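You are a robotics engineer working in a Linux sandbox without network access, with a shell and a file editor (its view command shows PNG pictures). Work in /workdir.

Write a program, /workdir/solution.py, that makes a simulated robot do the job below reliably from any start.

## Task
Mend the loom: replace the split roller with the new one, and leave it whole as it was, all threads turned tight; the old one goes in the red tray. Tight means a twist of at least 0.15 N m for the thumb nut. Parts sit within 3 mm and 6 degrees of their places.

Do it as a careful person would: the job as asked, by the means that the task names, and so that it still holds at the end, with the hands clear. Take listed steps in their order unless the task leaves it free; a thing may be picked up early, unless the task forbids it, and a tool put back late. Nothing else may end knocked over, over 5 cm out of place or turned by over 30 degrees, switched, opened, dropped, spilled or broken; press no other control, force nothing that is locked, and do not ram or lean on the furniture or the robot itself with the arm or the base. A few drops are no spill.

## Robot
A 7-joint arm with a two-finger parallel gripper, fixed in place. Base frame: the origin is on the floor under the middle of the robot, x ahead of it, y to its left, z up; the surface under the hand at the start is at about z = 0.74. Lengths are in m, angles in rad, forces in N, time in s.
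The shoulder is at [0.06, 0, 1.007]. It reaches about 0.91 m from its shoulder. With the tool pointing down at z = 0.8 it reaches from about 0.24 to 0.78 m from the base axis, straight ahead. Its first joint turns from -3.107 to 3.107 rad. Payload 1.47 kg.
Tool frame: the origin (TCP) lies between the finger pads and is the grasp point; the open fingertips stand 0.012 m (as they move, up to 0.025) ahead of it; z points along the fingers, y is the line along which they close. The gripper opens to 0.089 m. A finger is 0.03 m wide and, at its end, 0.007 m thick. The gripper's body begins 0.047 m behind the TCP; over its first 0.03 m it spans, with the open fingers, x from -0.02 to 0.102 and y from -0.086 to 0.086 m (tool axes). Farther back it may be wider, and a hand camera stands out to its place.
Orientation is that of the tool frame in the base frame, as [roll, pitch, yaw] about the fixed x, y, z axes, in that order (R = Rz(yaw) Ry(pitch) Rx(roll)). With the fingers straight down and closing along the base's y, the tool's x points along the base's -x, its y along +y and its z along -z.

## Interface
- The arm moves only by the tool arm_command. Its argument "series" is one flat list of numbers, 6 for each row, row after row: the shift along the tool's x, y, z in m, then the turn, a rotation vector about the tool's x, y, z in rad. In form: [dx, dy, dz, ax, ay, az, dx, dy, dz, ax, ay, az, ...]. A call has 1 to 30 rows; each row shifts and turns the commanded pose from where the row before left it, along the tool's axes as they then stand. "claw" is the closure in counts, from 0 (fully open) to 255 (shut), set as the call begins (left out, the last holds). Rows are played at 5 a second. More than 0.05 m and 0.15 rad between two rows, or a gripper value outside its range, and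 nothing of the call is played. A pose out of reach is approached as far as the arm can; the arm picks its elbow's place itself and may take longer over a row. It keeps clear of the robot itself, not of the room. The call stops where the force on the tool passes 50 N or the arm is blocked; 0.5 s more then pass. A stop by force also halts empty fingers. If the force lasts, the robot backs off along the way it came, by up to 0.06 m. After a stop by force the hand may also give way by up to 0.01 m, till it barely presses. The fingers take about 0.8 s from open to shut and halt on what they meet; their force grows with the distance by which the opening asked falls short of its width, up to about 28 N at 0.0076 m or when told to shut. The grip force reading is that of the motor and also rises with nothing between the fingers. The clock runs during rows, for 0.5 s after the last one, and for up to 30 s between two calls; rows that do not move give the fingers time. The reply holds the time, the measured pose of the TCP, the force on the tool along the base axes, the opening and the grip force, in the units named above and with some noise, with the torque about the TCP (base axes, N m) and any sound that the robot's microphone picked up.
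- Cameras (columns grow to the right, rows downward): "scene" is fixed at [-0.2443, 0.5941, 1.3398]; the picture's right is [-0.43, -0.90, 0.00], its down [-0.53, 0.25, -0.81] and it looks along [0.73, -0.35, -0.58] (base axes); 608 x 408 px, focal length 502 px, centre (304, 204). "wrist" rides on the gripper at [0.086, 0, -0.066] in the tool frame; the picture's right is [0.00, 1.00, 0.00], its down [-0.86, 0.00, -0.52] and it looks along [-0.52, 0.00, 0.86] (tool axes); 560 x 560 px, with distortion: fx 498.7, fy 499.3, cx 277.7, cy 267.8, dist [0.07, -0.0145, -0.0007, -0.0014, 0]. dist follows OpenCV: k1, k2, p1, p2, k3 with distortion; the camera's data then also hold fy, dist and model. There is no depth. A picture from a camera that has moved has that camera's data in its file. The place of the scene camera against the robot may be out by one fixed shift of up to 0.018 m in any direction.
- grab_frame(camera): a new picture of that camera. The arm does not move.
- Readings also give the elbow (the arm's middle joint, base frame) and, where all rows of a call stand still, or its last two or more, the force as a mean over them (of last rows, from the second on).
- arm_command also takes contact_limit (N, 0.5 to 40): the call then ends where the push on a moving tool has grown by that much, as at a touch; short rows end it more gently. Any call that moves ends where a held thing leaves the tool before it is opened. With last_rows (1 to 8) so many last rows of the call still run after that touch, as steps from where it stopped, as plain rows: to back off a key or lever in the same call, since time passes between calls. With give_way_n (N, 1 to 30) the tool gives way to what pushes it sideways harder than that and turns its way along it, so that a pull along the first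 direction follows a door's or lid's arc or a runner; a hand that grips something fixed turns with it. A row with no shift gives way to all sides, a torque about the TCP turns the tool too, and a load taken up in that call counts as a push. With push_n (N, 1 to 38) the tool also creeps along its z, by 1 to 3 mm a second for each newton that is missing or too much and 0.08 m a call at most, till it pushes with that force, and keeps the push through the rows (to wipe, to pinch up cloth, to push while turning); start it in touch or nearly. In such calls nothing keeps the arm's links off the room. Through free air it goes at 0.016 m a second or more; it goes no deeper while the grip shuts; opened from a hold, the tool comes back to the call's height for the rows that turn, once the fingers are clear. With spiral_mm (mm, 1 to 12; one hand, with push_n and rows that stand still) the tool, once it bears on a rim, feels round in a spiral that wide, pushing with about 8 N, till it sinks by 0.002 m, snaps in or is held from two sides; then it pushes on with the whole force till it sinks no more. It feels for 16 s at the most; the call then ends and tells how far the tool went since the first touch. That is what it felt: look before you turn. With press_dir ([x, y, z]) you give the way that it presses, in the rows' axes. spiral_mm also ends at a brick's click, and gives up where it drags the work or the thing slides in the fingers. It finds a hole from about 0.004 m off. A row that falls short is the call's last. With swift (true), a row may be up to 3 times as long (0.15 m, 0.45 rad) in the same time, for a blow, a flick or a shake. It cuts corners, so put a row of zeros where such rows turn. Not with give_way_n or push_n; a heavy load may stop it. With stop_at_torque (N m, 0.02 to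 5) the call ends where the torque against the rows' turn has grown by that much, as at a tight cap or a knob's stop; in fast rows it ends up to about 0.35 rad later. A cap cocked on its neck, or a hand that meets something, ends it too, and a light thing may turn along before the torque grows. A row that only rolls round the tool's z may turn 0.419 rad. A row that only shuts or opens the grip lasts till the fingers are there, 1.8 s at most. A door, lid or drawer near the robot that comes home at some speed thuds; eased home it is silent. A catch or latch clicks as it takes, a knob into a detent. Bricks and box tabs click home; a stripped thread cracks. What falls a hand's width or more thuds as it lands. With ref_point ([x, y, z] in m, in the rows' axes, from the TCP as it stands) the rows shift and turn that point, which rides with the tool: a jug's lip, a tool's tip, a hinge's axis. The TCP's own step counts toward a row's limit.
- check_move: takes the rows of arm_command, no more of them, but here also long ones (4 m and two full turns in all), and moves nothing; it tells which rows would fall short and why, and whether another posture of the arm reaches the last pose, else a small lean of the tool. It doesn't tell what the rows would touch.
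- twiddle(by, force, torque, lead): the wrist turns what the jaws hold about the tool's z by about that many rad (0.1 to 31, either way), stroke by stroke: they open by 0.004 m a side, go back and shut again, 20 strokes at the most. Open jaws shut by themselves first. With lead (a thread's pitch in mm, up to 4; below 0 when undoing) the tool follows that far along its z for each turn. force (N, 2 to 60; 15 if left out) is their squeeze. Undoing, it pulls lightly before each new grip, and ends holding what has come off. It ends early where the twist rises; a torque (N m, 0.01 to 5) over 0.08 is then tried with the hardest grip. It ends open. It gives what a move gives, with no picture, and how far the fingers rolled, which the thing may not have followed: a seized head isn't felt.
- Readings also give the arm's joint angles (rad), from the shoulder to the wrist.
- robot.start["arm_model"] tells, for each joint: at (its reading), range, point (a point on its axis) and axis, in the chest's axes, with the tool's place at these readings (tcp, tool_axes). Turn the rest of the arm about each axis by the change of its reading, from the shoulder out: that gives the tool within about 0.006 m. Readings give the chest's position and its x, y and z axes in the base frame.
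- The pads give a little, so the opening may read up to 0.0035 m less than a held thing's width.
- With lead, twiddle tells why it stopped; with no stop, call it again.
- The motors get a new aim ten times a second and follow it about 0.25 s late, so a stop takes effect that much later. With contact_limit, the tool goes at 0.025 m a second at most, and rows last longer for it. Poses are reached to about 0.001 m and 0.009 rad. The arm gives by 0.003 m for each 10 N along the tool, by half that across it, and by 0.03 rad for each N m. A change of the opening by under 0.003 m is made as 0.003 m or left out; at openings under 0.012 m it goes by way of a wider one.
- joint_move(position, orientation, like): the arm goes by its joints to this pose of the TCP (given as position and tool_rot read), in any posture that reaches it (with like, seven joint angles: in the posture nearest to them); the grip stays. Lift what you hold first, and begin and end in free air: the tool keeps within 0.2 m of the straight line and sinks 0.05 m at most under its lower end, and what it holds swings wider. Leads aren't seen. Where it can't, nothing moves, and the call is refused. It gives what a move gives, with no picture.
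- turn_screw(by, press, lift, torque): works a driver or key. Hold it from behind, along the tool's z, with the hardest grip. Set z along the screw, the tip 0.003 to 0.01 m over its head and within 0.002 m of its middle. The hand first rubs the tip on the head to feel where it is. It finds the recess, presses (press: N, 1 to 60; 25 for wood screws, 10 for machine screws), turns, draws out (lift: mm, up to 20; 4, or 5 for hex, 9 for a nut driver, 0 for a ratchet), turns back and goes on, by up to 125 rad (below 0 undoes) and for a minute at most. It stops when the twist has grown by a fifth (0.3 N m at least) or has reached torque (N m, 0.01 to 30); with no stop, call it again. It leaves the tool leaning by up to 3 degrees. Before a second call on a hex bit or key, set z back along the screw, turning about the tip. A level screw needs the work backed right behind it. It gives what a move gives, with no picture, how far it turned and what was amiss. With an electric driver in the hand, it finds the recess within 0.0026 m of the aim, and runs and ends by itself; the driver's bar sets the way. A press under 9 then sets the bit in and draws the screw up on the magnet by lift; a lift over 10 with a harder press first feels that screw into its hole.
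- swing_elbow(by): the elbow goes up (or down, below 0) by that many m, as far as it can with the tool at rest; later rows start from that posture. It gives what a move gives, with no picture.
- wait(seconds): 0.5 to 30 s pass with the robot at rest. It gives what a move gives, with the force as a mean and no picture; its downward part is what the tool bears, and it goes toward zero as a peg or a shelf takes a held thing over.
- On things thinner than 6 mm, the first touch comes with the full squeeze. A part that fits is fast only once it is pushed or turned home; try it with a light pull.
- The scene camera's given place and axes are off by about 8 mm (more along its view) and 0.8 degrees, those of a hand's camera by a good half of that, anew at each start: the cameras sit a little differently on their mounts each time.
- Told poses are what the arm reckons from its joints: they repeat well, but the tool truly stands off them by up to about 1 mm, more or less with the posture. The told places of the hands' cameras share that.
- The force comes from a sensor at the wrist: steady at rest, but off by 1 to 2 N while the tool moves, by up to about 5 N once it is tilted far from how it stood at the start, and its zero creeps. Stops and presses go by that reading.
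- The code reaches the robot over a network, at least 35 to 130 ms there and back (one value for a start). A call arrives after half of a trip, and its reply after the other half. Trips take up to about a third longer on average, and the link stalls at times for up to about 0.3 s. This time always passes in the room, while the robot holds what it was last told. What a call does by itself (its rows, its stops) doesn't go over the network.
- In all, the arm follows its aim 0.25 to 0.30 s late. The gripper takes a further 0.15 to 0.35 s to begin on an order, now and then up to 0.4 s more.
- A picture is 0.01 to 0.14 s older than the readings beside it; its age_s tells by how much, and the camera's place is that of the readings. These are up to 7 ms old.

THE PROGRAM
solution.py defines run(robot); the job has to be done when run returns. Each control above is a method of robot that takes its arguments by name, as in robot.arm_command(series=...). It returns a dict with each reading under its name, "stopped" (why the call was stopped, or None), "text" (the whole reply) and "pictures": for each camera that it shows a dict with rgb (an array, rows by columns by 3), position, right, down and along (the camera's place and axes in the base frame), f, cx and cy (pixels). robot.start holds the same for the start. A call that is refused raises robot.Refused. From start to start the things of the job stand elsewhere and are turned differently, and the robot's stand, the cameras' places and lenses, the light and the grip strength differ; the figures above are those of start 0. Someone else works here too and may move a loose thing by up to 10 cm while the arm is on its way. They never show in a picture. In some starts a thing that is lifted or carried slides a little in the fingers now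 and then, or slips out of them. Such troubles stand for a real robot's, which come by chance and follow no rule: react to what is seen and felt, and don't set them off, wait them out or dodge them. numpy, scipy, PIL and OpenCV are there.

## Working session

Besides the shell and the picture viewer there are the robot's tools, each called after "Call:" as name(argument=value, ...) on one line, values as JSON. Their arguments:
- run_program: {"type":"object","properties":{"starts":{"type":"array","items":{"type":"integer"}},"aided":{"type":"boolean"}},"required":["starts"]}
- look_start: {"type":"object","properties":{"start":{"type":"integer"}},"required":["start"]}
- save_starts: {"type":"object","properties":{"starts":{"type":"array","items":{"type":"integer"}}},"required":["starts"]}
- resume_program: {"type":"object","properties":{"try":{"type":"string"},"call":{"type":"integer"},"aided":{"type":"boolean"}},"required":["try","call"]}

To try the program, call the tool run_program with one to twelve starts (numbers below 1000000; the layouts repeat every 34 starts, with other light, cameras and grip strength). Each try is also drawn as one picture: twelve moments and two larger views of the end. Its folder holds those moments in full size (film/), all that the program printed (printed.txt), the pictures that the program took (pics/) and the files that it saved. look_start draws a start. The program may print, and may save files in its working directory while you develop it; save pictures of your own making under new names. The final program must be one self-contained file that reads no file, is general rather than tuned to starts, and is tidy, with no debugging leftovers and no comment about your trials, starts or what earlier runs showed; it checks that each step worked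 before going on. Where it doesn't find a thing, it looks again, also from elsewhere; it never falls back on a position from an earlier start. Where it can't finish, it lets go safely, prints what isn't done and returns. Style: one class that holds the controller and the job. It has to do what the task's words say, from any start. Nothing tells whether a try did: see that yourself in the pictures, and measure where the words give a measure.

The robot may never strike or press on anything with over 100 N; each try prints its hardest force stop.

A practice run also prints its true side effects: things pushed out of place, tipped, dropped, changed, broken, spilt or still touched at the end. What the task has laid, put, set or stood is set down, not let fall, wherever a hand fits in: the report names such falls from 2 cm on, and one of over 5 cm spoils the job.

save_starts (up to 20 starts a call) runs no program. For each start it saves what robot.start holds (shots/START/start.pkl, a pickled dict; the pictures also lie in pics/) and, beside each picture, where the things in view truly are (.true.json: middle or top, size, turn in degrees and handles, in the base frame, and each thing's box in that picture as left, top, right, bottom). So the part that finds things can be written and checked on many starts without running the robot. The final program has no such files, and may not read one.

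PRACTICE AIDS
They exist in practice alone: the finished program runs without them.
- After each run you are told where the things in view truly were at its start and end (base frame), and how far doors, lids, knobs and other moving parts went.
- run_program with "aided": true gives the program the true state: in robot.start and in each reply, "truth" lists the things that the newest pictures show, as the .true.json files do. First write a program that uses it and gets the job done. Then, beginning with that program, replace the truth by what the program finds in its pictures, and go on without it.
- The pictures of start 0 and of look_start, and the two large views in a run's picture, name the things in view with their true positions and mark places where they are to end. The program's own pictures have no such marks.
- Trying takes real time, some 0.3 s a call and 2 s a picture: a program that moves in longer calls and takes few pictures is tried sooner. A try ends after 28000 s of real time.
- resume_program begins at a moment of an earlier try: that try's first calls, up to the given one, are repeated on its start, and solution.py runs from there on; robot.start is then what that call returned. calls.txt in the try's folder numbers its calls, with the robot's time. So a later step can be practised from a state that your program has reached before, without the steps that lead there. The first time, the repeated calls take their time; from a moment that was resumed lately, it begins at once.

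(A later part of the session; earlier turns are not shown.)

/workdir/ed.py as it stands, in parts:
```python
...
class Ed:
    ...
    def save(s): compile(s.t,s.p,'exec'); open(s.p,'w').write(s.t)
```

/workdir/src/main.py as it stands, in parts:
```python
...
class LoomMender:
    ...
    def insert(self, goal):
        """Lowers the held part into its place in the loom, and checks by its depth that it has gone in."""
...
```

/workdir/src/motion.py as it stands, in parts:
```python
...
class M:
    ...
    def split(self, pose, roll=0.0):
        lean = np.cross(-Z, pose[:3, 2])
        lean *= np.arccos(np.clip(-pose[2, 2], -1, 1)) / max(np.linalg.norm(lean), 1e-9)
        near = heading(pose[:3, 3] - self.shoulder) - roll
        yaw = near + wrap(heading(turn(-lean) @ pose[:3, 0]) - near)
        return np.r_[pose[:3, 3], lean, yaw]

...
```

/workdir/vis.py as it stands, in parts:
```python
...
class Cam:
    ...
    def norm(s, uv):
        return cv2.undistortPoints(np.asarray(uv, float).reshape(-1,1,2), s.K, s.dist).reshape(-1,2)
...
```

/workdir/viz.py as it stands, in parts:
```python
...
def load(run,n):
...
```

```bash
cd /workdir; cat > picmap.py <<'E'
from PIL import Image, ImageDraw
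import glob,os,sys
def picmap(run):
    g=[int(l.split()[0]) for l in open(f'runs/{run}/calls.txt') if 'grab_frame' in l]
    p=sorted(glob.glob(f'runs/{run}/pics/*_wrist.png'))[1:]
    assert len(g)==len(p),(len(g),len(p))
    return dict(zip(g,p))
def sheet(rows,W=320):
    im=Image.new('RGB',(W*max(len(c) for _,c in rows),W*len(rows)))
    for r,(run,calls) in enumerate(rows):
        m=picmap(run)
        for c,k in enumerate(calls):
            p=Image.open(m[k]).resize((W,W)); ImageDraw.Draw(p).text((4,4),f'{run} call {k}',fill='red'); im.paste(p,(c*W,r*W))
    im.save('o.png')
E
python -c "
from picmap import *
sheet([('054_start215',(224,233,235,241,243)),('054_start218',(298,307,309,315,317)),('054_start220',(228,237,239,245,247))])" && echo ok
```

```text
ok
```

View /workdir/o.png

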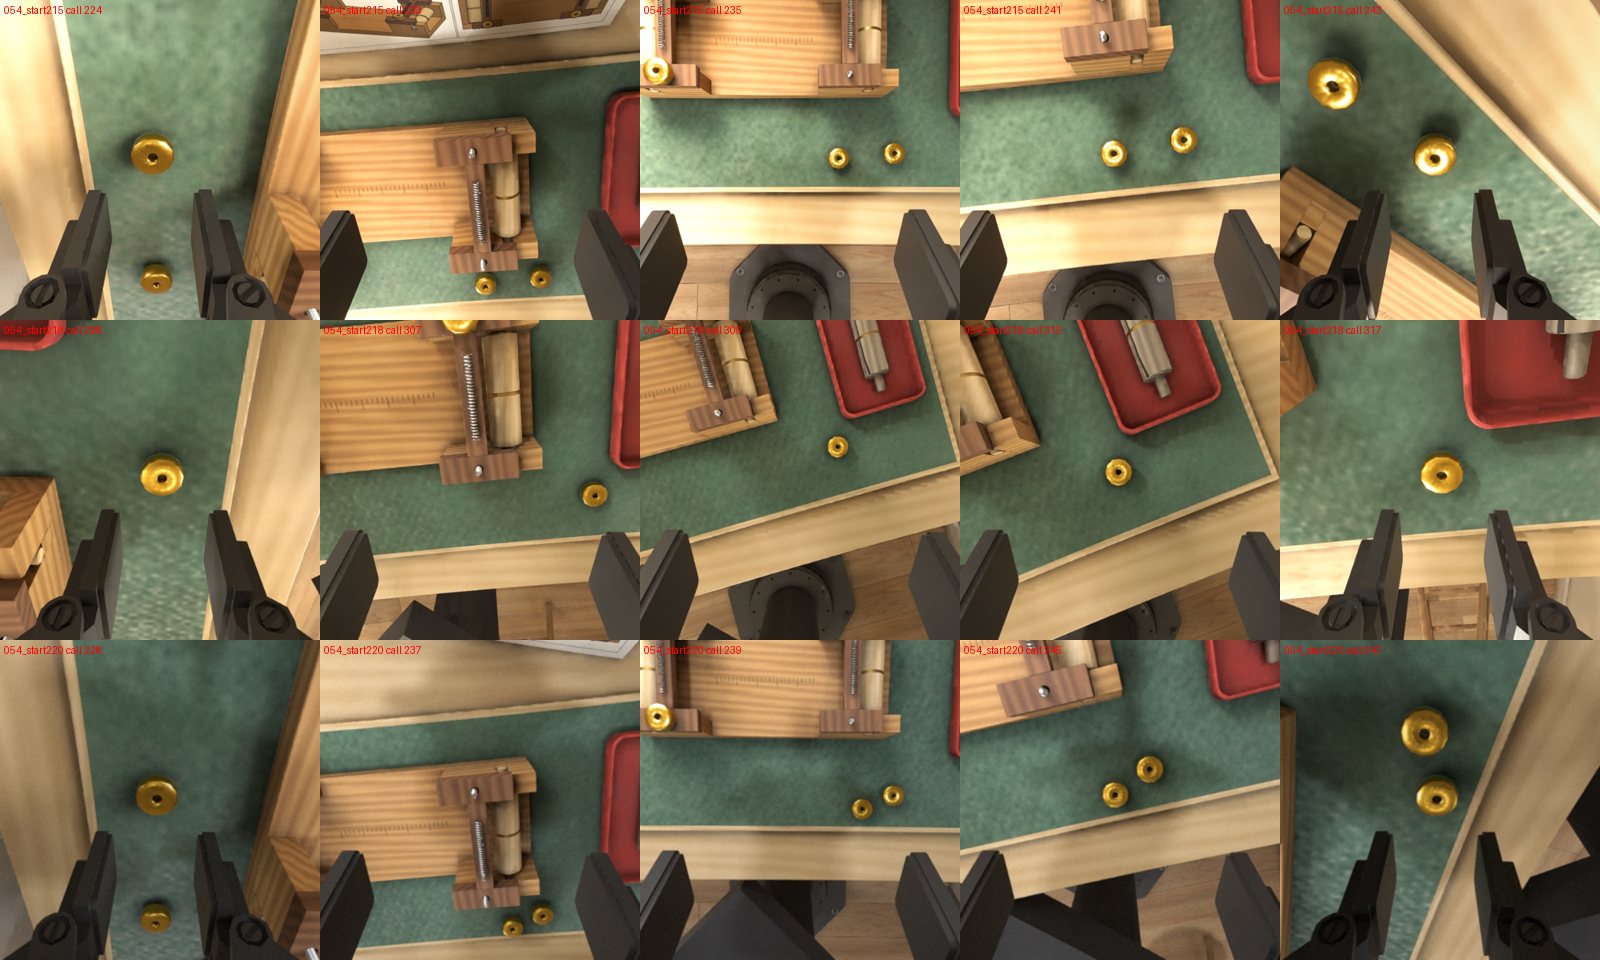

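```bash
cd /workdir; python - <<'E'
from picmap import picmap
import json,numpy as np,cv2
def at(run,call,px,W=320,z=0.752+0.013):
    f=picmap(run)[call]; d=json.load(open(f.replace('.png','.json')))
    p=np.array(px,float)*560/W
    K=np.array([[d['f'],0,d['cx']],[0,d['fy'],d['cy']],[0,0,1]])
    x,y=cv2.undistortPoints(p[None,None],K,np.array(d['dist']))[0,0]
    r=x*np.array(d['right'])+y*np.array(d['down'])+np.array(d['along']); o=np.array(d['position'])
    return (o+r*(z-o[2])/r[2])[:2]*1000
for run,a,pa,b,pb in [('054_start215',224,(152,155),243,(155,157)),('054_start218',298,(162,155),317,(161,153)),('054_start220',228,(156,157),247,(156,158))]:
    A,B=at(run,a,pa),at(run,b,pb); print(run,A.round(),B.round(),np.linalg.norm(A-B).round(1))
E
python - <<'E'
import sys; sys.path.insert(0,'/workdir')
from picmap import *
import os; os.chdir('/workdir')
rows=[]
for s in (215,216,221):
    m=picmap(f'054_start{s}'); k=sorted(m)
    rows.append((f'054_start{s}',[k[-6],k[-4],k[-3],k[-1]]))
sheet(rows,380)
E
```

```text
054_start215 [415. 357.] [454. 320.] 54.2
054_start218 [431. 201.] [483. 177.] 56.5
054_start220 [311. 251.] [357. 186.] 79.8
```

View /workdir/o.png

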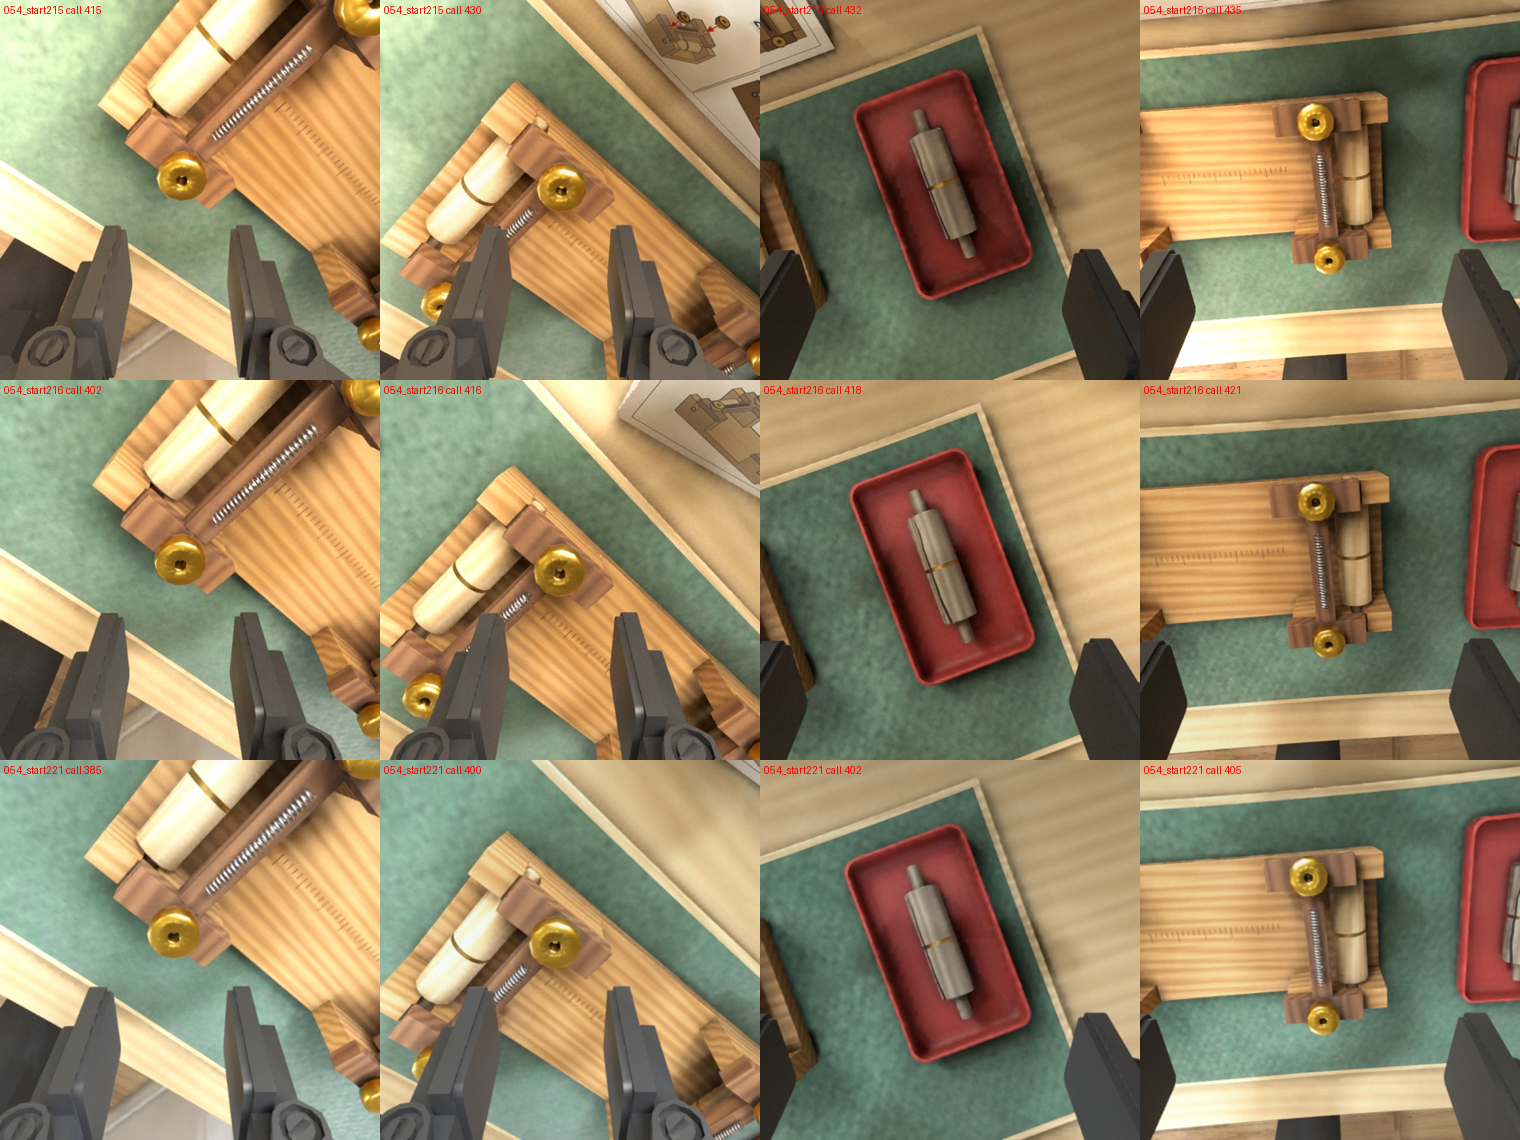

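Call:
run_program(starts=[222,223,224,225,226,227,228,229,230,231,232])

```text
start 222: the program ran to its end; ended at 740 s after 425 calls; force stops 0; side effects: none; picture: runs/055_start222/film.png
truly, at the start (base frame, m): roller middle [0.364, 0.605, 0.793], turned 45.0 degrees; spring bar middle [0.383, 0.586, 0.823], turned -45.0 degrees; roller middle [0.302, 0.759, 0.766], turned 114.0 degrees; spring bar middle [0.515, 0.453, 0.823], turned -45.0 degrees; thumb nut middle [0.344, 0.547, 0.834], turned -45.0 degrees; thumb nut middle [0.421, 0.625, 0.834], turned -45.0 degrees; thumb nut middle [0.477, 0.414, 0.834], turned -45.0 degrees; thumb nut middle [0.554, 0.492, 0.834], turned -45.0 degrees; split roller middle [0.534, 0.435, 0.793], turned 45.0 degrees; scrap tray top [0.643, 0.318, 0.756], turned -45.0 degrees; green project board middle [0.438, 0.481, 0.748], turned -45.0 degrees; loom frame middle [0.449, 0.52, 0.793], turned -45.0 degrees; red tray middle [0.643, 0.318, 0.763], turned -45.0 degrees
truly, at the end (base frame, m): roller middle [0.36, 0.606, 0.793], turned 44.0 degrees; spring bar middle [0.379, 0.587, 0.823], turned -46.0 degrees; roller middle [0.527, 0.433, 0.793], turned 44.0 degrees; spring bar middle [0.509, 0.452, 0.823], turned -46.0 degrees; thumb nut middle [0.339, 0.549, 0.834], turned -68.0 degrees; thumb nut middle [0.418, 0.625, 0.834], turned -69.0 degrees; thumb nut middle [0.471, 0.414, 0.834], turned 163.0 degrees; thumb nut middle [0.549, 0.491, 0.834], turned 165.0 degrees; split roller middle [0.641, 0.318, 0.77], turned 45.0 degrees; loom frame middle [0.444, 0.52, 0.793], turned -46.0 degrees; green project board middle [0.438, 0.481, 0.748], turned -45.0 degrees; red tray middle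 [0.643, 0.318, 0.763], turned -45.0 degrees; leaflet middle [0.695, 0.683, 0.873], turned -42.0 degrees
A thumb nut is tight at 0.28 N m.
A thumb nut is tight at 0.31 N m.
A thumb nut is tight at 0.26 N m.
A thumb nut is tight at 0.27 N m.
The loom is mended.

start 223: the program ran to its end; ended at 891 s after 471 calls; force stops 0; side effects: none; picture: runs/055_start223/film.png
truly, at the start (base frame, m): roller middle [0.364, 0.463, 0.793], turned 45.0 degrees; spring bar middle [0.383, 0.445, 0.823], turned -45.0 degrees; roller middle [0.236, 0.433, 0.766], turned 134.0 degrees; spring bar middle [0.515, 0.312, 0.823], turned -45.0 degrees; thumb nut middle [0.344, 0.406, 0.834], turned -45.0 degrees; thumb nut middle [0.421, 0.484, 0.834], turned -45.0 degrees; thumb nut middle [0.477, 0.273, 0.834], turned -45.0 degrees; thumb nut middle [0.554, 0.351, 0.834], turned -45.0 degrees; split roller middle [0.534, 0.294, 0.793], turned 45.0 degrees; scrap tray top [0.643, 0.177, 0.756], turned -45.0 degrees; loom frame middle [0.449, 0.378, 0.793], turned -45.0 degrees; green project board middle [0.438, 0.339, 0.748], turned -45.0 degrees; red tray middle [0.643, 0.177, 0.763], turned -45.0 degrees
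truly, at the end (base frame, m): roller middle [0.362, 0.464, 0.793], turned 44.0 degrees; spring bar middle [0.38, 0.445, 0.823], turned -46.0 degrees; roller middle [0.528, 0.29, 0.793], turned 44.0 degrees; spring bar middle [0.51, 0.31, 0.823], turned -46.0 degrees; thumb nut middle [0.419, 0.483, 0.834], turned -66.0 degrees; thumb nut middle [0.472, 0.272, 0.834], turned 30.0 degrees; thumb nut middle [0.551, 0.349, 0.834], turned 171.0 degrees; split roller middle [0.641, 0.176, 0.77], turned 45.0 degrees; scrap tray top [0.643, 0.177, 0.756], turned -45.0 degrees; loom frame middle [0.446, 0.377, 0.793], turned -46.0 degrees; green project board middle [0.438, 0.34, 0.748], turned -45.0 degrees; red tray middle [0.643, 0.177, 0.763], turned -45.0 degrees; leaflet middle [0.762, 0.512, 0.873], turned -29.0 degrees
A thumb nut is tight at 0.25 N m.
Trying again: the thumb nut slipped out of the fingers.
A thumb nut is tight at 0.28 N m.
A thumb nut is tight at 0.29 N m.
A thumb nut is tight at 0.27 N m.
The loom is mended.

start 224: the program ran to its end; ended at 712 s after 409 calls; force stops 0; side effects: none; picture: runs/055_start224/film.png
truly, at the start (base frame, m): roller middle [0.329, 0.499, 0.793], turned 45.0 degrees; spring bar middle [0.347, 0.48, 0.823], turned -45.0 degrees; roller middle [0.192, 0.52, 0.766], turned 116.0 degrees; spring bar middle [0.48, 0.347, 0.823], turned -45.0 degrees; thumb nut middle [0.308, 0.441, 0.834], turned -45.0 degrees; thumb nut middle [0.386, 0.519, 0.834], turned -45.0 degrees; thumb nut middle [0.441, 0.308, 0.834], turned -45.0 degrees; thumb nut middle [0.519, 0.386, 0.834], turned -45.0 degrees; split roller middle [0.498, 0.329, 0.793], turned 45.0 degrees; scrap tray top [0.608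, 0.212, 0.756], turned -45.0 degrees
truly, at the end (base frame, m): roller middle [0.327, 0.501, 0.793], turned 45.0 degrees; spring bar middle [0.345, 0.482, 0.823], turned -45.0 degrees; roller middle [0.496, 0.331, 0.793], turned 45.0 degrees; spring bar middle [0.478, 0.35, 0.823], turned -45.0 degrees; thumb nut middle [0.306, 0.443, 0.834], turned -67.0 degrees; thumb nut middle [0.384, 0.521, 0.834], turned -68.0 degrees; thumb nut middle [0.439, 0.31, 0.834], turned -64.0 degrees; thumb nut middle [0.517, 0.388, 0.834], turned -63.0 degrees; split roller middle [0.606, 0.213, 0.77], turned 45.0 degrees; loom frame middle [0.412, 0.416, 0.793], turned -45.0 degrees; green project board middle [0.403, 0.375, 0.748], turned -45.0 degrees; red tray middle [0.608, 0.213, 0.763], turned -45.0 degrees; leaflet middle [0.679, 0.563, 0.873], turned -61.0 degrees
A thumb nut is tight at 0.28 N m.
A thumb nut is tight at 0.29 N m.
A thumb nut is tight at 0.30 N m.
A thumb nut is tight at 0.29 N m.
The loom is mended.

start 225: the program ran to its end; ended at 757 s after 433 calls; force stops 0; side effects: none; picture: runs/055_start225/film.png
truly, at the start (base frame, m): roller middle [0.258, 0.499, 0.793], turned 45.0 degrees; spring bar middle [0.277, 0.48, 0.823], turned -45.0 degrees; roller middle [0.094, 0.537, 0.766], turned -29.0 degrees; spring bar middle [0.409, 0.347, 0.823], turned -45.0 degrees; thumb nut middle [0.238, 0.441, 0.834], turned -45.0 degrees; thumb nut middle [0.315, 0.519, 0.834], turned -45.0 degrees; thumb nut middle [0.371, 0.308, 0.834], turned -45.0 degrees; thumb nut middle [0.448, 0.386, 0.834], turned -45.0 degrees; split roller middle [0.428, 0.329, 0.793], turned 45.0 degrees; scrap tray top [0.537, 0.212, 0.756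], turned -45.0 degrees; loom frame middle [0.343, 0.414, 0.793], turned -45.0 degrees
truly, at the end (base frame, m): roller middle [0.254, 0.502, 0.793], turned 45.0 degrees; spring bar middle [0.273, 0.484, 0.823], turned -45.0 degrees; roller middle [0.423, 0.332, 0.793], turned -135.0 degrees; spring bar middle [0.405, 0.351, 0.823], turned -45.0 degrees; thumb nut middle [0.234, 0.445, 0.834], turned -65.0 degrees; thumb nut middle [0.312, 0.523, 0.834], turned -68.0 degrees; thumb nut middle [0.367, 0.312, 0.834], turned 164.0 degrees; thumb nut middle [0.444, 0.39, 0.834], turned 133.0 degrees; split roller middle [0.536, 0.214, 0.77], turned 45.0 degrees; scrap tray top [0.537, 0.213, 0.756], turned -45.0 degrees; loom frame middle [0.339, 0.417, 0.793], turned -45.0 degrees; green project board middle [0.332, 0.375, 0.748], turned -45.0 degrees; red tray middle [0.537, 0.213, 0.763], turned -45.0 degrees; leaflet middle [0.665, 0.524, 0.873], turned -55.0 degrees
A thumb nut is tight at 0.27 N m.
A thumb nut is tight at 0.27 N m.
A thumb nut is tight at 0.26 N m.
A thumb nut is tight at 0.34 N m.
The loom is mended.

start 226: the program ran to its end; ended at 937 s after 501 calls; force stops 0; side effects: none; picture: runs/055_start226/film.png
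truly, at the start (base frame, m): roller middle [0.435, 0.534, 0.793], turned 45.0 degrees; spring bar middle [0.453, 0.515, 0.823], turned -45.0 degrees; roller middle [0.281, 0.657, 0.766], turned -79.0 degrees; spring bar middle [0.586, 0.383, 0.823], turned -45.0 degrees; thumb nut middle [0.414, 0.477, 0.834], turned -45.0 degrees; thumb nut middle [0.492, 0.554, 0.834], turned -45.0 degrees; thumb nut middle [0.547, 0.344, 0.834], turned -45.0 degrees; thumb nut middle [0.625, 0.421, 0.834], turned -45.0 degrees; split roller middle [0.604, 0.364, 0.793], turned 45.0 degrees; scrap tray top [0.714, 0.247, 0.756], turned -45.0 degrees; green project board middle [0.509, 0.41, 0.748], turned -45.0 degrees; red tray middle [0.714, 0.247, 0.763], turned -45.0 degrees; loom frame middle [0.52, 0.449, 0.793], turned -45.0 degrees
truly, at the end (base frame, m): roller middle [0.433, 0.535, 0.793], turned 45.0 degrees; spring bar middle [0.452, 0.517, 0.823], turned -45.0 degrees; roller middle [0.603, 0.366, 0.793], turned -135.0 degrees; spring bar middle [0.584, 0.384, 0.823], turned -45.0 degrees; thumb nut middle [0.413, 0.478, 0.834], turned -66.0 degrees; thumb nut middle [0.49, 0.556, 0.834], turned -68.0 degrees; thumb nut middle [0.546, 0.345, 0.834], turned 170.0 degrees; thumb nut middle [0.624, 0.423, 0.834], turned 59.0 degrees; split roller middle [0.713, 0.248, 0.77], turned 45.0 degrees; scrap tray top [0.714, 0.248, 0.756], turned -45.0 degrees; loom frame middle [0.518, 0.451, 0.793], turned -45.0 degrees; green project board middle [0.509, 0.411, 0.748], turned -45.0 degrees; red tray middle [0.714, 0.248, 0.763], turned -45.0 degrees; leaflet middle [0.822, 0.565, 0.873], turned -57.0 degrees
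A thumb nut is tight at 0.33 N m.
A thumb nut is tight at 0.25 N m.
A thumb nut is tight at 0.28 N m.
A thumb nut is tight at 0.28 N m.
The loom is mended.

start 227: the program ran to its end; ended at 720 s after 414 calls; force stops 0; side effects: none; picture: runs/055_start227/film.png
truly, at the start (base frame, m): roller middle [0.364, 0.534, 0.793], turned 45.0 degrees; spring bar middle [0.383, 0.515, 0.823], turned -45.0 degrees; roller middle [0.33, 0.695, 0.766], turned -114.0 degrees; spring bar middle [0.515, 0.383, 0.823], turned -45.0 degrees; thumb nut middle [0.344, 0.477, 0.834], turned -45.0 degrees; thumb nut middle [0.421, 0.554, 0.834], turned -45.0 degrees; thumb nut middle [0.477, 0.344, 0.834], turned -45.0 degrees; thumb nut middle [0.554, 0.421, 0.834], turned -45.0 degrees; split roller middle [0.534, 0.364, 0.793], turned 45.0 degrees; scrap tray top [0.643, 0.247, 0.756], turned -45.0 degrees; loom frame middle [0.449, 0.449, 0.793], turned -45.0 degrees; green project board middle [0.438, 0.41, 0.748], turned -45.0 degrees
truly, at the end (base frame, m): roller middle [0.364, 0.535, 0.793], turned 45.0 degrees; spring bar middle [0.383, 0.516, 0.823], turned -45.0 degrees; roller middle [0.535, 0.366, 0.793], turned -135.0 degrees; spring bar middle [0.516, 0.385, 0.823], turned -45.0 degrees; thumb nut middle [0.478, 0.345, 0.834], turned -67.0 degrees; thumb nut middle [0.555, 0.423, 0.834], turned 159.0 degrees; split roller middle [0.642, 0.248, 0.77], turned 45.0 degrees; scrap tray top [0.643, 0.248, 0.756], turned -45.0 degrees; loom frame middle [0.45, 0.45, 0.793], turned -45.0 degrees; green project board middle [0.438, 0.41, 0.748], turned -45.0 degrees; leaflet middle [0.711, 0.523, 0.873], turned -45.0 degrees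; red tray middle [0.643, 0.248, 0.763], turned -45.0 degrees
A thumb nut is tight at 0.25 N m.
A thumb nut is tight at 0.31 N m.
A thumb nut is tight at 0.27 N m.
A thumb nut is tight at 0.28 N m.
The loom is mended.

start 228: the program ran to its end; ended at 738 s after 425 calls; force stops 0; side effects: none; picture: runs/055_start228/film.png
truly, at the start (base frame, m): roller middle [0.399, 0.499, 0.793], turned 45.0 degrees; spring bar middle [0.418, 0.48, 0.823], turned -45.0 degrees; roller middle [0.338, 0.664, 0.766], turned -118.0 degrees; spring bar middle [0.551, 0.347, 0.823], turned -45.0 degrees; thumb nut middle [0.379, 0.441, 0.834], turned -45.0 degrees; thumb nut middle [0.457, 0.519, 0.834], turned -45.0 degrees; thumb nut middle [0.512, 0.308, 0.834], turned -45.0 degrees; thumb nut middle [0.59, 0.386, 0.834], turned -45.0 degrees; split roller middle [0.569, 0.329, 0.793], turned 45.0 degrees; scrap tray top [0.679, 0.212, 0.756], turned -45.0 degrees
truly, at the end (base frame, m): roller middle [0.399, 0.5, 0.793], turned 45.0 degrees; spring bar middle [0.418, 0.482, 0.823], turned -45.0 degrees; roller middle [0.569, 0.331, 0.793], turned -135.0 degrees; spring bar middle [0.551, 0.349, 0.823], turned -45.0 degrees; thumb nut middle [0.379, 0.443, 0.834], turned -64.0 degrees; thumb nut middle [0.457, 0.52, 0.834], turned -68.0 degrees; thumb nut middle [0.512, 0.31, 0.834], turned 164.0 degrees; thumb nut middle [0.59, 0.388, 0.834], turned 167.0 degrees; split roller middle [0.679, 0.213, 0.77], turned 45.0 degrees; scrap tray top [0.679, 0.212, 0.756], turned -45.0 degrees; loom frame middle [0.484, 0.415, 0.793], turned -45.0 degrees; green project board middle [0.474, 0.375, 0.748], turned -45.0 degrees; red tray middle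 [0.679, 0.212, 0.763], turned -45.0 degrees; leaflet middle [0.782, 0.565, 0.873], turned -49.0 degrees
A thumb nut is tight at 0.32 N m.
A thumb nut is tight at 0.27 N m.
A thumb nut is tight at 0.29 N m.
A thumb nut is tight at 0.30 N m.
The loom is mended.

start 229: the program ran to its end; ended at 899 s after 461 calls; force stops 0; side effects: none; picture: runs/055_start229/film.png
truly, at the start (base frame, m): roller middle [0.364, 0.463, 0.793], turned 45.0 degrees; spring bar middle [0.383, 0.445, 0.823], turned -45.0 degrees; roller middle [0.552, 0.557, 0.754], turned -43.0 degrees; spring bar middle [0.515, 0.312, 0.823], turned -45.0 degrees; thumb nut middle [0.344, 0.406, 0.834], turned -45.0 degrees; thumb nut middle [0.421, 0.484, 0.834], turned -45.0 degrees; thumb nut middle [0.477, 0.273, 0.834], turned -45.0 degrees; thumb nut middle [0.554, 0.351, 0.834], turned -45.0 degrees; split roller middle [0.534, 0.293, 0.793], turned 45.0 degrees; scrap tray top [0.643, 0.177, 0.756], turned -45.0 degrees; red tray middle [0.643, 0.177, 0.763], turned -45.0 degrees; green project board middle [0.438, 0.339, 0.748], turned -45.0 degrees; loom frame middle [0.449, 0.378, 0.793], turned -45.0 degrees
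truly, at the end (base frame, m): roller middle [0.529, 0.287, 0.793], turned -136.0 degrees; spring bar middle [0.511, 0.306, 0.823], turned -46.0 degrees; thumb nut middle [0.472, 0.269, 0.834], turned 169.0 degrees; thumb nut middle [0.551, 0.345, 0.834], turned -115.0 degrees; split roller middle [0.642, 0.175, 0.77], turned 45.0 degrees; scrap tray top [0.644, 0.177, 0.756], turned -45.0 degrees; loom frame middle [0.446, 0.374, 0.793], turned -46.0 degrees; green project board middle [0.439, 0.34, 0.748], turned -45.0 degrees; red tray middle [0.644, 0.177, 0.763], turned -45.0 degrees; leaflet middle [0.704, 0.556, 0.873], turned -48.0 degrees
Trying again: the thumb nut slipped out of the fingers.
A thumb nut is tight at 0.28 N m.
A thumb nut is tight at 0.28 N m.
A thumb nut is tight at 0.27 N m.
A thumb nut is tight at 0.33 N m.
The loom is mended.

start 230: the program ran to its end; ended at 712 s after 401 calls; force stops 0; side effects: none; picture: runs/055_start230/film.png
truly, at the start (base frame, m): roller middle [0.364, 0.534, 0.793], turned 45.0 degrees; spring bar middle [0.383, 0.515, 0.823], turned -45.0 degrees; roller middle [0.303, 0.689, 0.766], turned 54.0 degrees; spring bar middle [0.515, 0.383, 0.823], turned -45.0 degrees; thumb nut middle [0.344, 0.477, 0.834], turned -45.0 degrees; thumb nut middle [0.421, 0.554, 0.834], turned -45.0 degrees; thumb nut middle [0.477, 0.344, 0.834], turned -45.0 degrees; thumb nut middle [0.554, 0.421, 0.834], turned -45.0 degrees; split roller middle [0.534, 0.364, 0.793], turned 45.0 degrees; scrap tray top [0.643, 0.247, 0.756], turned -45.0 degrees
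truly, at the end (base frame, m): roller middle [0.363, 0.532, 0.793], turned 45.0 degrees; spring bar middle [0.382, 0.514, 0.823], turned -45.0 degrees; roller middle [0.531, 0.361, 0.793], turned 45.0 degrees; spring bar middle [0.514, 0.38, 0.823], turned -45.0 degrees; thumb nut middle [0.343, 0.475, 0.834], turned -65.0 degrees; thumb nut middle [0.421, 0.553, 0.834], turned -67.0 degrees; thumb nut middle [0.475, 0.342, 0.834], turned -65.0 degrees; thumb nut middle [0.553, 0.419, 0.834], turned -62.0 degrees; split roller middle [0.643, 0.246, 0.77], turned 45.0 degrees; loom frame middle [0.448, 0.447, 0.793], turned -45.0 degrees; green project board middle [0.438, 0.41, 0.748], turned -45.0 degrees; red tray middle [0.644, 0.248, 0.763], turned -45.0 degrees; leaflet middle [0.758, 0.584, 0.873], turned -52.0 degrees
A thumb nut is tight at 0.27 N m.
A thumb nut is tight at 0.29 N m.
A thumb nut is tight at 0.27 N m.
A thumb nut is tight at 0.26 N m.
The loom is mended.

start 231: the program ran to its end; ended at 1916 s after 1133 calls; force stops 0; side effects: none; picture: runs/055_start231/film.png
truly, at the start (base frame, m): roller middle [0.293, 0.534, 0.793], turned 45.0 degrees; spring bar middle [0.312, 0.515, 0.823], turned -45.0 degrees; roller middle [0.2, 0.667, 0.766], turned -32.0 degrees; spring bar middle [0.445, 0.383, 0.823], turned -45.0 degrees; thumb nut middle [0.273, 0.477, 0.834], turned -45.0 degrees; thumb nut middle [0.351, 0.554, 0.834], turned -45.0 degrees; thumb nut middle [0.406, 0.344, 0.834], turned -45.0 degrees; thumb nut middle [0.484, 0.421, 0.834], turned -45.0 degrees; split roller middle [0.463, 0.364, 0.793], turned 45.0 degrees; scrap tray top [0.573, 0.247, 0.756], turned -45.0 degrees; red tray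 middle [0.573, 0.247, 0.763], turned -45.0 degrees; green project board middle [0.368, 0.41, 0.748], turned -45.0 degrees; loom frame middle [0.378, 0.449, 0.793], turned -45.0 degrees
truly, at the end (base frame, m): roller middle [0.279, 0.53, 0.793], turned 46.0 degrees; spring bar middle [0.299, 0.514, 0.823], turned -44.0 degrees; roller middle [0.451, 0.364, 0.793], turned -134.0 degrees; spring bar middle [0.433, 0.383, 0.823], turned -44.0 degrees; thumb nut middle [0.26, 0.475, 0.834], turned -64.0 degrees; thumb nut middle [0.337, 0.553, 0.834], turned -67.0 degrees; thumb nut middle [0.395, 0.344, 0.834], turned 29.0 degrees; thumb nut middle [0.472, 0.423, 0.834], turned 166.0 degrees; split roller middle [0.571, 0.249, 0.77], turned 45.0 degrees; loom frame middle [0.366, 0.449, 0.793], turned -44.0 degrees; green project board middle [0.367, 0.411, 0.748], turned -45.0 degrees; red tray middle [0.572, 0.249, 0.763], turned -45.0 degrees; leaflet middle [0.579, 0.655, 0.873], turned -55.0 degrees
Trying again: the thumb nut slipped out of the fingers.
Trying again: the thumb nut does not come off.
Trying again: the thumb nut does not come off.
Trying again: the thumb nut does not come off.
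Trying again: the thumb nut does not come off.
Trying again: the thumb nut does not come off.
A thumb nut is tight at 0.27 N m.
A thumb nut is tight at 0.25 N m.
A thumb nut is tight at 0.27 N m.
A thumb nut is tight at 0.29 N m.
The loom is mended.

start 232: the program ran to its end; ended at 758 s after 426 calls; force stops 0; side effects: none; picture: runs/055_start232/film.png
truly, at the start (base frame, m): roller middle [0.293, 0.534, 0.793], turned 45.0 degrees; spring bar middle [0.312, 0.516, 0.823], turned -45.0 degrees; roller middle [0.13, 0.525, 0.766], turned -6.0 degrees; spring bar middle [0.445, 0.383, 0.823], turned -45.0 degrees; thumb nut middle [0.273, 0.477, 0.834], turned -45.0 degrees; thumb nut middle [0.351, 0.554, 0.834], turned -45.0 degrees; thumb nut middle [0.406, 0.344, 0.834], turned -45.0 degrees; thumb nut middle [0.484, 0.421, 0.834], turned -45.0 degrees; split roller middle [0.463, 0.364, 0.793], turned 45.0 degrees; scrap tray top [0.573, 0.247, 0.756], turned -45.0 degrees; loom frame middle [0.378, 0.449, 0.793], turned -45.0 degrees; green project board middle [0.368, 0.41, 0.748], turned -45.0 degrees
truly, at the end (base frame, m): roller middle [0.295, 0.531, 0.793], turned 45.0 degrees; spring bar middle [0.313, 0.513, 0.823], turned -45.0 degrees; roller middle [0.463, 0.359, 0.793], turned 45.0 degrees; spring bar middle [0.446, 0.378, 0.823], turned -45.0 degrees; thumb nut middle [0.274, 0.474, 0.834], turned -68.0 degrees; thumb nut middle [0.353, 0.551, 0.834], turned -68.0 degrees; thumb nut middle [0.406, 0.34, 0.834], turned 150.0 degrees; thumb nut middle [0.485, 0.417, 0.834], turned 130.0 degrees; split roller middle [0.574, 0.246, 0.77], turned 45.0 degrees; scrap tray top [0.573, 0.247, 0.756],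 turned -45.0 degrees; loom frame middle [0.379, 0.446, 0.793], turned -45.0 degrees; green project board middle [0.368, 0.41, 0.748], turned -45.0 degrees; red tray middle [0.573, 0.247, 0.763], turned -45.0 degrees; leaflet middle [0.621, 0.61, 0.873], turned -48.0 degrees
A thumb nut is tight at 0.24 N m.
A thumb nut is tight at 0.30 N m.
A thumb nut is tight at 0.28 N m.
A thumb nut is tight at 0.29 N m.
The loom is mended.
```

```bash
cd /workdir; awk '{printf "%s%s:%d ", substr($4,1,1), $1, $2}' runs/055_start231/calls.txt | cut -c1-9000
```

```text
a1:1 j2:5 a3:7 g4:7 a5:10 g6:10 a7:13 g8:13 a9:18 g10:18 a11:23 g12:23 a13:25 g14:25 a15:28 g16:28 a17:44 g18:44 a19:49 g20:50 a21:54 g22:54 s23:68 a24:74 g25:75 a26:76 a27:79 a28:80 a29:83 a30:84 a31:88 g32:88 a33:89 a34:91 a35:94 a36:95 a37:99 g38:99 a39:100 a40:102 a41:105 a42:106 a43:109 g44:110 a45:111 a46:113 a47:116 a48:117 a49:120 g50:120 a51:122 a52:124 a53:126 a54:128 a55:131 g56:131 a57:133 a58:134 a59:137 a60:138 a61:142 g62:142 a63:143 a64:145 a65:148 a66:149 a67:152 g68:153 a69:154 a70:156 a71:158 a72:160 a73:163 g74:163 a75:165 a76:166 a77:169 a78:171 a79:171 a80:173 a81:176 g82:176 a83:178 a84:179 a85:182 a86:185 a87:185 a88:188 a89:189 s90:190 a91:191 s92:192 a93:196 g94:196 a95:201 g96:201 a97:202 a98:205 a99:206 a100:209 a101:211 a102:212 a103:213 a104:216 g105:216 a106:218 a107:219 a108:222 a109:224 a110:225 a111:226 a112:229 g113:229 a114:231 a115:232 a116:235 a117:237 a118:238 a119:239 a120:242 g121:243 a122:244 a123:246 a124:249 a125:250 a126:251 a127:252 a128:255 g129:256 a130:257 a131:259 a132:262 a133:263 a134:264 a135:265 a136:269 g137:269 a138:270 a139:272 a140:275 a141:276 a142:277 a143:279 a144:282 g145:282 a146:284 a147:285 a148:288 a149:290 a150:290 a151:292 a152:295 g153:295 a154:297 a155:298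 a156:301 a157:303 a158:304 a159:305 a160:309 g161:309 a162:310 a163:312 a164:314 a165:316 a166:317 a167:318 a168:321 g169:322 a170:323 a171:325 a172:328 a173:329 a174:330 a175:332 a176:335 g177:335 a178:337 a179:338 a180:341 a181:343 a182:344 a183:345 a184:348 g185:348 a186:350 a187:351 a188:354 a189:356 a190:357 a191:358 a192:361 g193:361 a194:363 a195:365 a196:367 a197:369 a198:370 a199:371 a200:375 g201:375 a202:376 a203:378 a204:381 a205:382 a206:383 a207:384 a208:387 g209:388 a210:389 a211:390 a212:393 a213:395 a214:396 a215:397 a216:400 g217:400 a218:402 a219:403 a220:405 a221:406 a222:407 s223:408 a224:409 s225:410 a226:412 g227:412 a228:413 a229:416 a230:417 a231:420 a232:422 a233:423 a234:424 a235:427 g236:427 a237:429 a238:430 a239:434 a240:435 a241:436 a242:438 a243:441 g244:441 a245:443 a246:444 a247:447 a248:448 a249:449 a250:450 a251:454 g252:454 a253:456 a254:457 a255:460 a256:462 a257:463 a258:464 a259:467 g260:467 a261:469 a262:470 a263:473 a264:475 a265:476 a266:477 a267:480 g268:480 a269:482 a270:483 a271:486 a272:488 a273:489 a274:490 a275:493 g276:494 a277:495 a278:497 a279:500 a280:501 a281:502 a282:503 a283:507 g284:507 a285:508 a286:510 a287:513 a288:514 a289:515 a290:516 a291:519 g292:520 a293:521 a294:522 a295:525 a296:527 a297:528 a298:529 a299:532 g300:532 a301:534 a302:535 a303:538 a304:540 a305:541 a306:542 a307:545 g308:545 a309:547 a310:548 a311:551 a312:552 a313:553 a314:555 a315:558 g316:558 a317:560 a318:561 a319:564 a320:566 a321:567 a322:568 a323:571 g324:571 a325:573 a326:574 a327:577 a328:579 a329:580 a330:581 a331:584 g332:584 a333:586 a334:587 a335:590 a336:592 a337:592 a338:594 a339:597 g340:597 a341:599 a342:600 a343:603 a344:605 a345:606 a346:607 a347:610 g348:610 a349:612 a350:613 a351:615 a352:617 a353:618 s354:619 a355:620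 s356:621 a357:622 g358:622 a359:623 a360:626 a361:627 a362:630 a363:632 a364:633 a365:634 a366:638 g367:638 a368:639 a369:641 a370:644 a371:645 a372:646 a373:647 a374:651 g375:651 a376:652 a377:654 a378:657 a379:658 a380:659 a381:661 a382:664 g383:664 a384:666 a385:667 a386:670 a387:672 a388:672 a389:674 a390:677 g391:677 a392:679 a393:681 a394:683 a395:685 a396:686 a397:687 a398:691 g399:691 a400:692 a401:694 a402:697 a403:698 a404:699 a405:700 a406:704 g407:704 a408:705 a409:707 a410:710 a411:712 a412:713 a413:714 a414:717 g415:717 a416:719 a417:720 a418:723 a419:725 a420:726 a421:727 a422:730 g423:730 a424:732 a425:733 a426:736 a427:738 a428:739 a429:740 a430:743 g431:743 a432:745 a433:747 a434:750 a435:751 a436:752 a437:754 a438:757 g439:757 a440:759 a441:760 a442:764 a443:765 a444:766 a445:768 a446:772 g447:772 a448:774 a449:775 a450:778 a451:779 a452:780 a453:782 a454:785 g455:785 a456:787 a457:788 a458:791 a459:793 a460:794 a461:795 a462:798 g463:798 a464:800 a465:801 a466:805 a467:806 a468:807 a469:809 a470:812 g471:812 a472:814 a473:815 a474:818 a475:820 a476:820 a477:822 a478:825 g479:825 a480:827 a481:828 a482:830 a483:832 a484:832 s485:833 a486:834 s487:835 a488:837 g489:837 a490:838 a491:841 a492:842 a493:845 a494:847 a495:848 a496:849 a497:852 g498:852 a499:854 a500:856 a501:859 a502:860 a503:861 a504:862 a505:866 g506:866 a507:867 a508:869 a509:872 a510:873 a511:874 a512:876 a513:879 g514:879 a515:881 a516:882 a517:885 a518:887 a519:888 a520:889 a521:892 g522:892 a523:894 a524:895 a525:898 a526:900 a527:901 a528:903 a529:906 g530:906 a531:908 a532:909 a533:912 a534:913 a535:914 a536:915 a537:919 g538:919 a539:920 a540:922 a541:925 a542:926 a543:927 a544:928 a545:931 g546:932 a547:933 a548:935 a549:938 a550:939 a551:940 a552:941 a553:945 g554:945 a555:946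 a556:948 a557:951 a558:952 a559:953 a560:954 a561:957 g562:958 a563:959 a564:961 a565:964 a566:965 a567:966 a568:967 a569:970 g570:970 a571:972 a572:973 a573:976 a574:977 a575:978 a576:980 a577:983 g578:983 a579:985 a580:986 a581:989 a582:991 a583:992 a584:993 a585:996 g586:997 a587:998 a588:1000 a589:1003 a590:1004 a591:1005 a592:1006 a593:1010 g594:1010 a595:1011 a596:1013 a597:1016 a598:1017 a599:1018 a600:1020 a601:1023 g602:1023 a603:1025 a604:1026 a605:1029 a606:1030 a607:1031 a608:1033 a609:1036 g610:1036 a611:1038 a612:1039 a613:1040 a614:1042 a615:1043 s616:1044 a617:1045 s618:1046 a619:1047 g620:1047 a621:1049 a622:1051 a623:1053 a624:1056 a625:1057 a626:1058 a627:1059 a628:1063 g629:1063 a630:1064 a631:1066 a632:1069 a633:1070 a634:1071 a635:1072 a636:1076 g637:1076 a638:1077 a639:1079 a640:1082 a641:1083 a642:1084 a643:1086 a644:1089 g645:1089 a646:1091 a647:1092 a648:1095 a649:1097 a650:1098 a651:1099 a652:1102 g653:1102 a654:1104 a655:1105 a656:1108 a657:1109 a658:1110 a659:1112 a660:1115 g661:1115 a662:1117 a663:1118 a664:1121 a665:1122 a666:1123 a667:1125 a668:1128 g669:1128 a670:1130 a671:1131 a672:1134 a673:1135 a674:1136 a675:1137 a676:1141 g677:1141 a678:1142 a679:1144 a680:1147 a681:1148 a682:1149 a683:1150 a684:1153 g685:1154 a686:1155 a687:1157 a688:1160 a689:1161 a690:1162 a691:1163 a692:1166 g693:1167 a694:1168 a695:1170 a696:1172 a697:1174 a698:1175 a699:1176 a700:1180 g701:1180 a702:1181 a703:1183 a704:1186 a705:1187 a706:1188 a707:1190 a708:1193 g709:1193 a710:1195 a711:1196 a712:1199 a713:1201 a714:1202 a715:1203 a716:1206 g717:1206 a718:1208 a719:1209 a720:1212 a721:1214 a722:1215 a723:1216 a724:1219 g725:1220 a726:1221 a727:1223 a728:1225 a729:1227 a730:1228 a731:1229 a732:1232 g733:1233 a734:1234 a735:1236 a736:1238 a737:1240 a738:1241 a739:1242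 a740:1245 g741:1246 a742:1247 a743:1249 a744:1250 a745:1252 a746:1253 s747:1254 a748:1255 s749:1256 a750:1257 g751:1257 a752:1258 a753:1261 a754:1262 a755:1265 a756:1267 a757:1267 a758:1269 a759:1272 g760:1272 a761:1274 a762:1275 a763:1278 a764:1280 a765:1280 a766:1282 a767:1285 g768:1285 a769:1287 a770:1288 a771:1291 a772:1293 a773:1294 a774:1295 a775:1299 g776:1299 a777:1300 a778:1302 a779:1304 a780:1306 a781:1307 a782:1308 a783:1312 g784:1312 a785:1314 a786:1315 a787:1318 a788:1320 a789:1321 a790:1328 g791:1328 a792:1330 a793:1333 a794:1334 a795:1335 a796:1337 g797:1337 s798:1338 a799:1340 j800:1343 a801:1347 g802:1347 a803:1349 a804:1351 a805:1353 a806:1356 a807:1357 a808:1361 g809:1361 a810:1362 a811:1364 a812:1367 a813:1368 a814:1372 g815:1372 a816:1373 a817:1374 a818:1377 a819:1379 a820:1382 g821:1382 a822:1384 a823:1385 a824:1388 a825:1389 a826:1392 g827:1393 a828:1394 a829:1396 a830:1398 a831:1400 a832:1403 g833:1403 a834:1405 a835:1406 a836:1409 a837:1410 a838:1414 g839:1414 a840:1415 a841:1417 a842:1420 a843:1421 a844:1424 g845:1424 a846:1426 a847:1427 a848:1430 a849:1431 a850:1435 g851:1435 a852:1436 a853:1438 a854:1441 a855:1442 a856:1443 a857:1445 a858:1448 g859:1448 a860:1449 a861:1451 a862:1454 a863:1456 a864:1457 a865:1461 g866:1462 a867:1464 a868:1466 a869:1467 a870:1469 a871:1471 g872:1471 s873:1472 a874:1477 g875:1478 a876:1479 a877:1481 a878:1483 a879:1485 a880:1488 g881:1488 a882:1491 a883:1494 a884:1495 a885:1497 a886:1498 g887:1499 s888:1500 a889:1502 j890:1506 a891:1509 g892:1509 a893:1514 g894:1514 a895:1515 a896:1517 a897:1520 a898:1522 a899:1526 g900:1526 a901:1529 a902:1531 a903:1532 a904:1534 a905:1536 g906:1536 a907:1539 g908:1539 g909:1541 a910:1547 g911:1547 a912:1548 a913:1551 a914:1552 a915:1554 a916:1559 g917:1559 a918:1561 a919:1567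 a920:1570 a921:1571 a922:1573 a923:1575 g924:1575 a925:1578 g926:1578 a927:1579 a928:1582 a929:1583 a930:1585 a931:1588 g932:1588 a933:1590 a934:1595 a935:1596 a936:1598 a937:1600 g938:1600 a939:1605 g940:1605 a941:1606 a942:1609 a943:1610 g944:1610 a945:1612 a946:1615 g947:1616 a948:1617 a949:1621 a950:1623 a951:1625 a952:1627 a953:1628 a954:1629 a955:1633 g956:1633 a957:1634 a958:1635 a959:1639 a960:1640 a961:1643 g962:1644 a963:1645 a964:1646 a965:1649 a966:1650 a967:1654 g968:1654 a969:1655 a970:1656 a971:1659 a972:1661 a973:1664 g974:16
```

View /workdir/runs/055_start231/film.png

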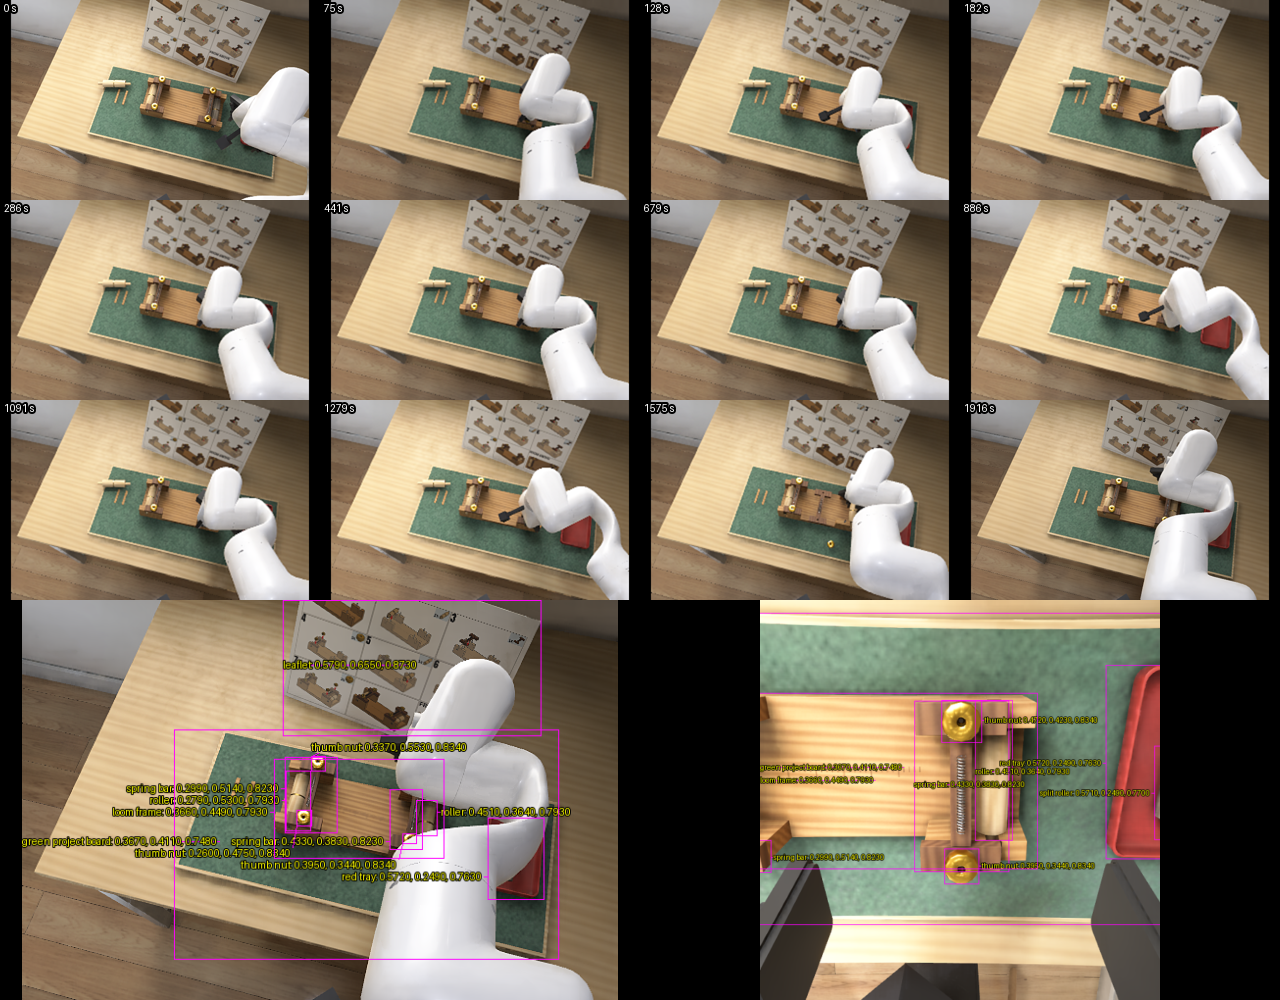

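```bash
cd /workdir; python -c "
from picmap import *
r='055_start231'
sheet([(r,(25,74,82,94)),(r,(96,105,227,620)),(r,(751,776,784,791))],400)" && echo ok
```

```text
ok
```

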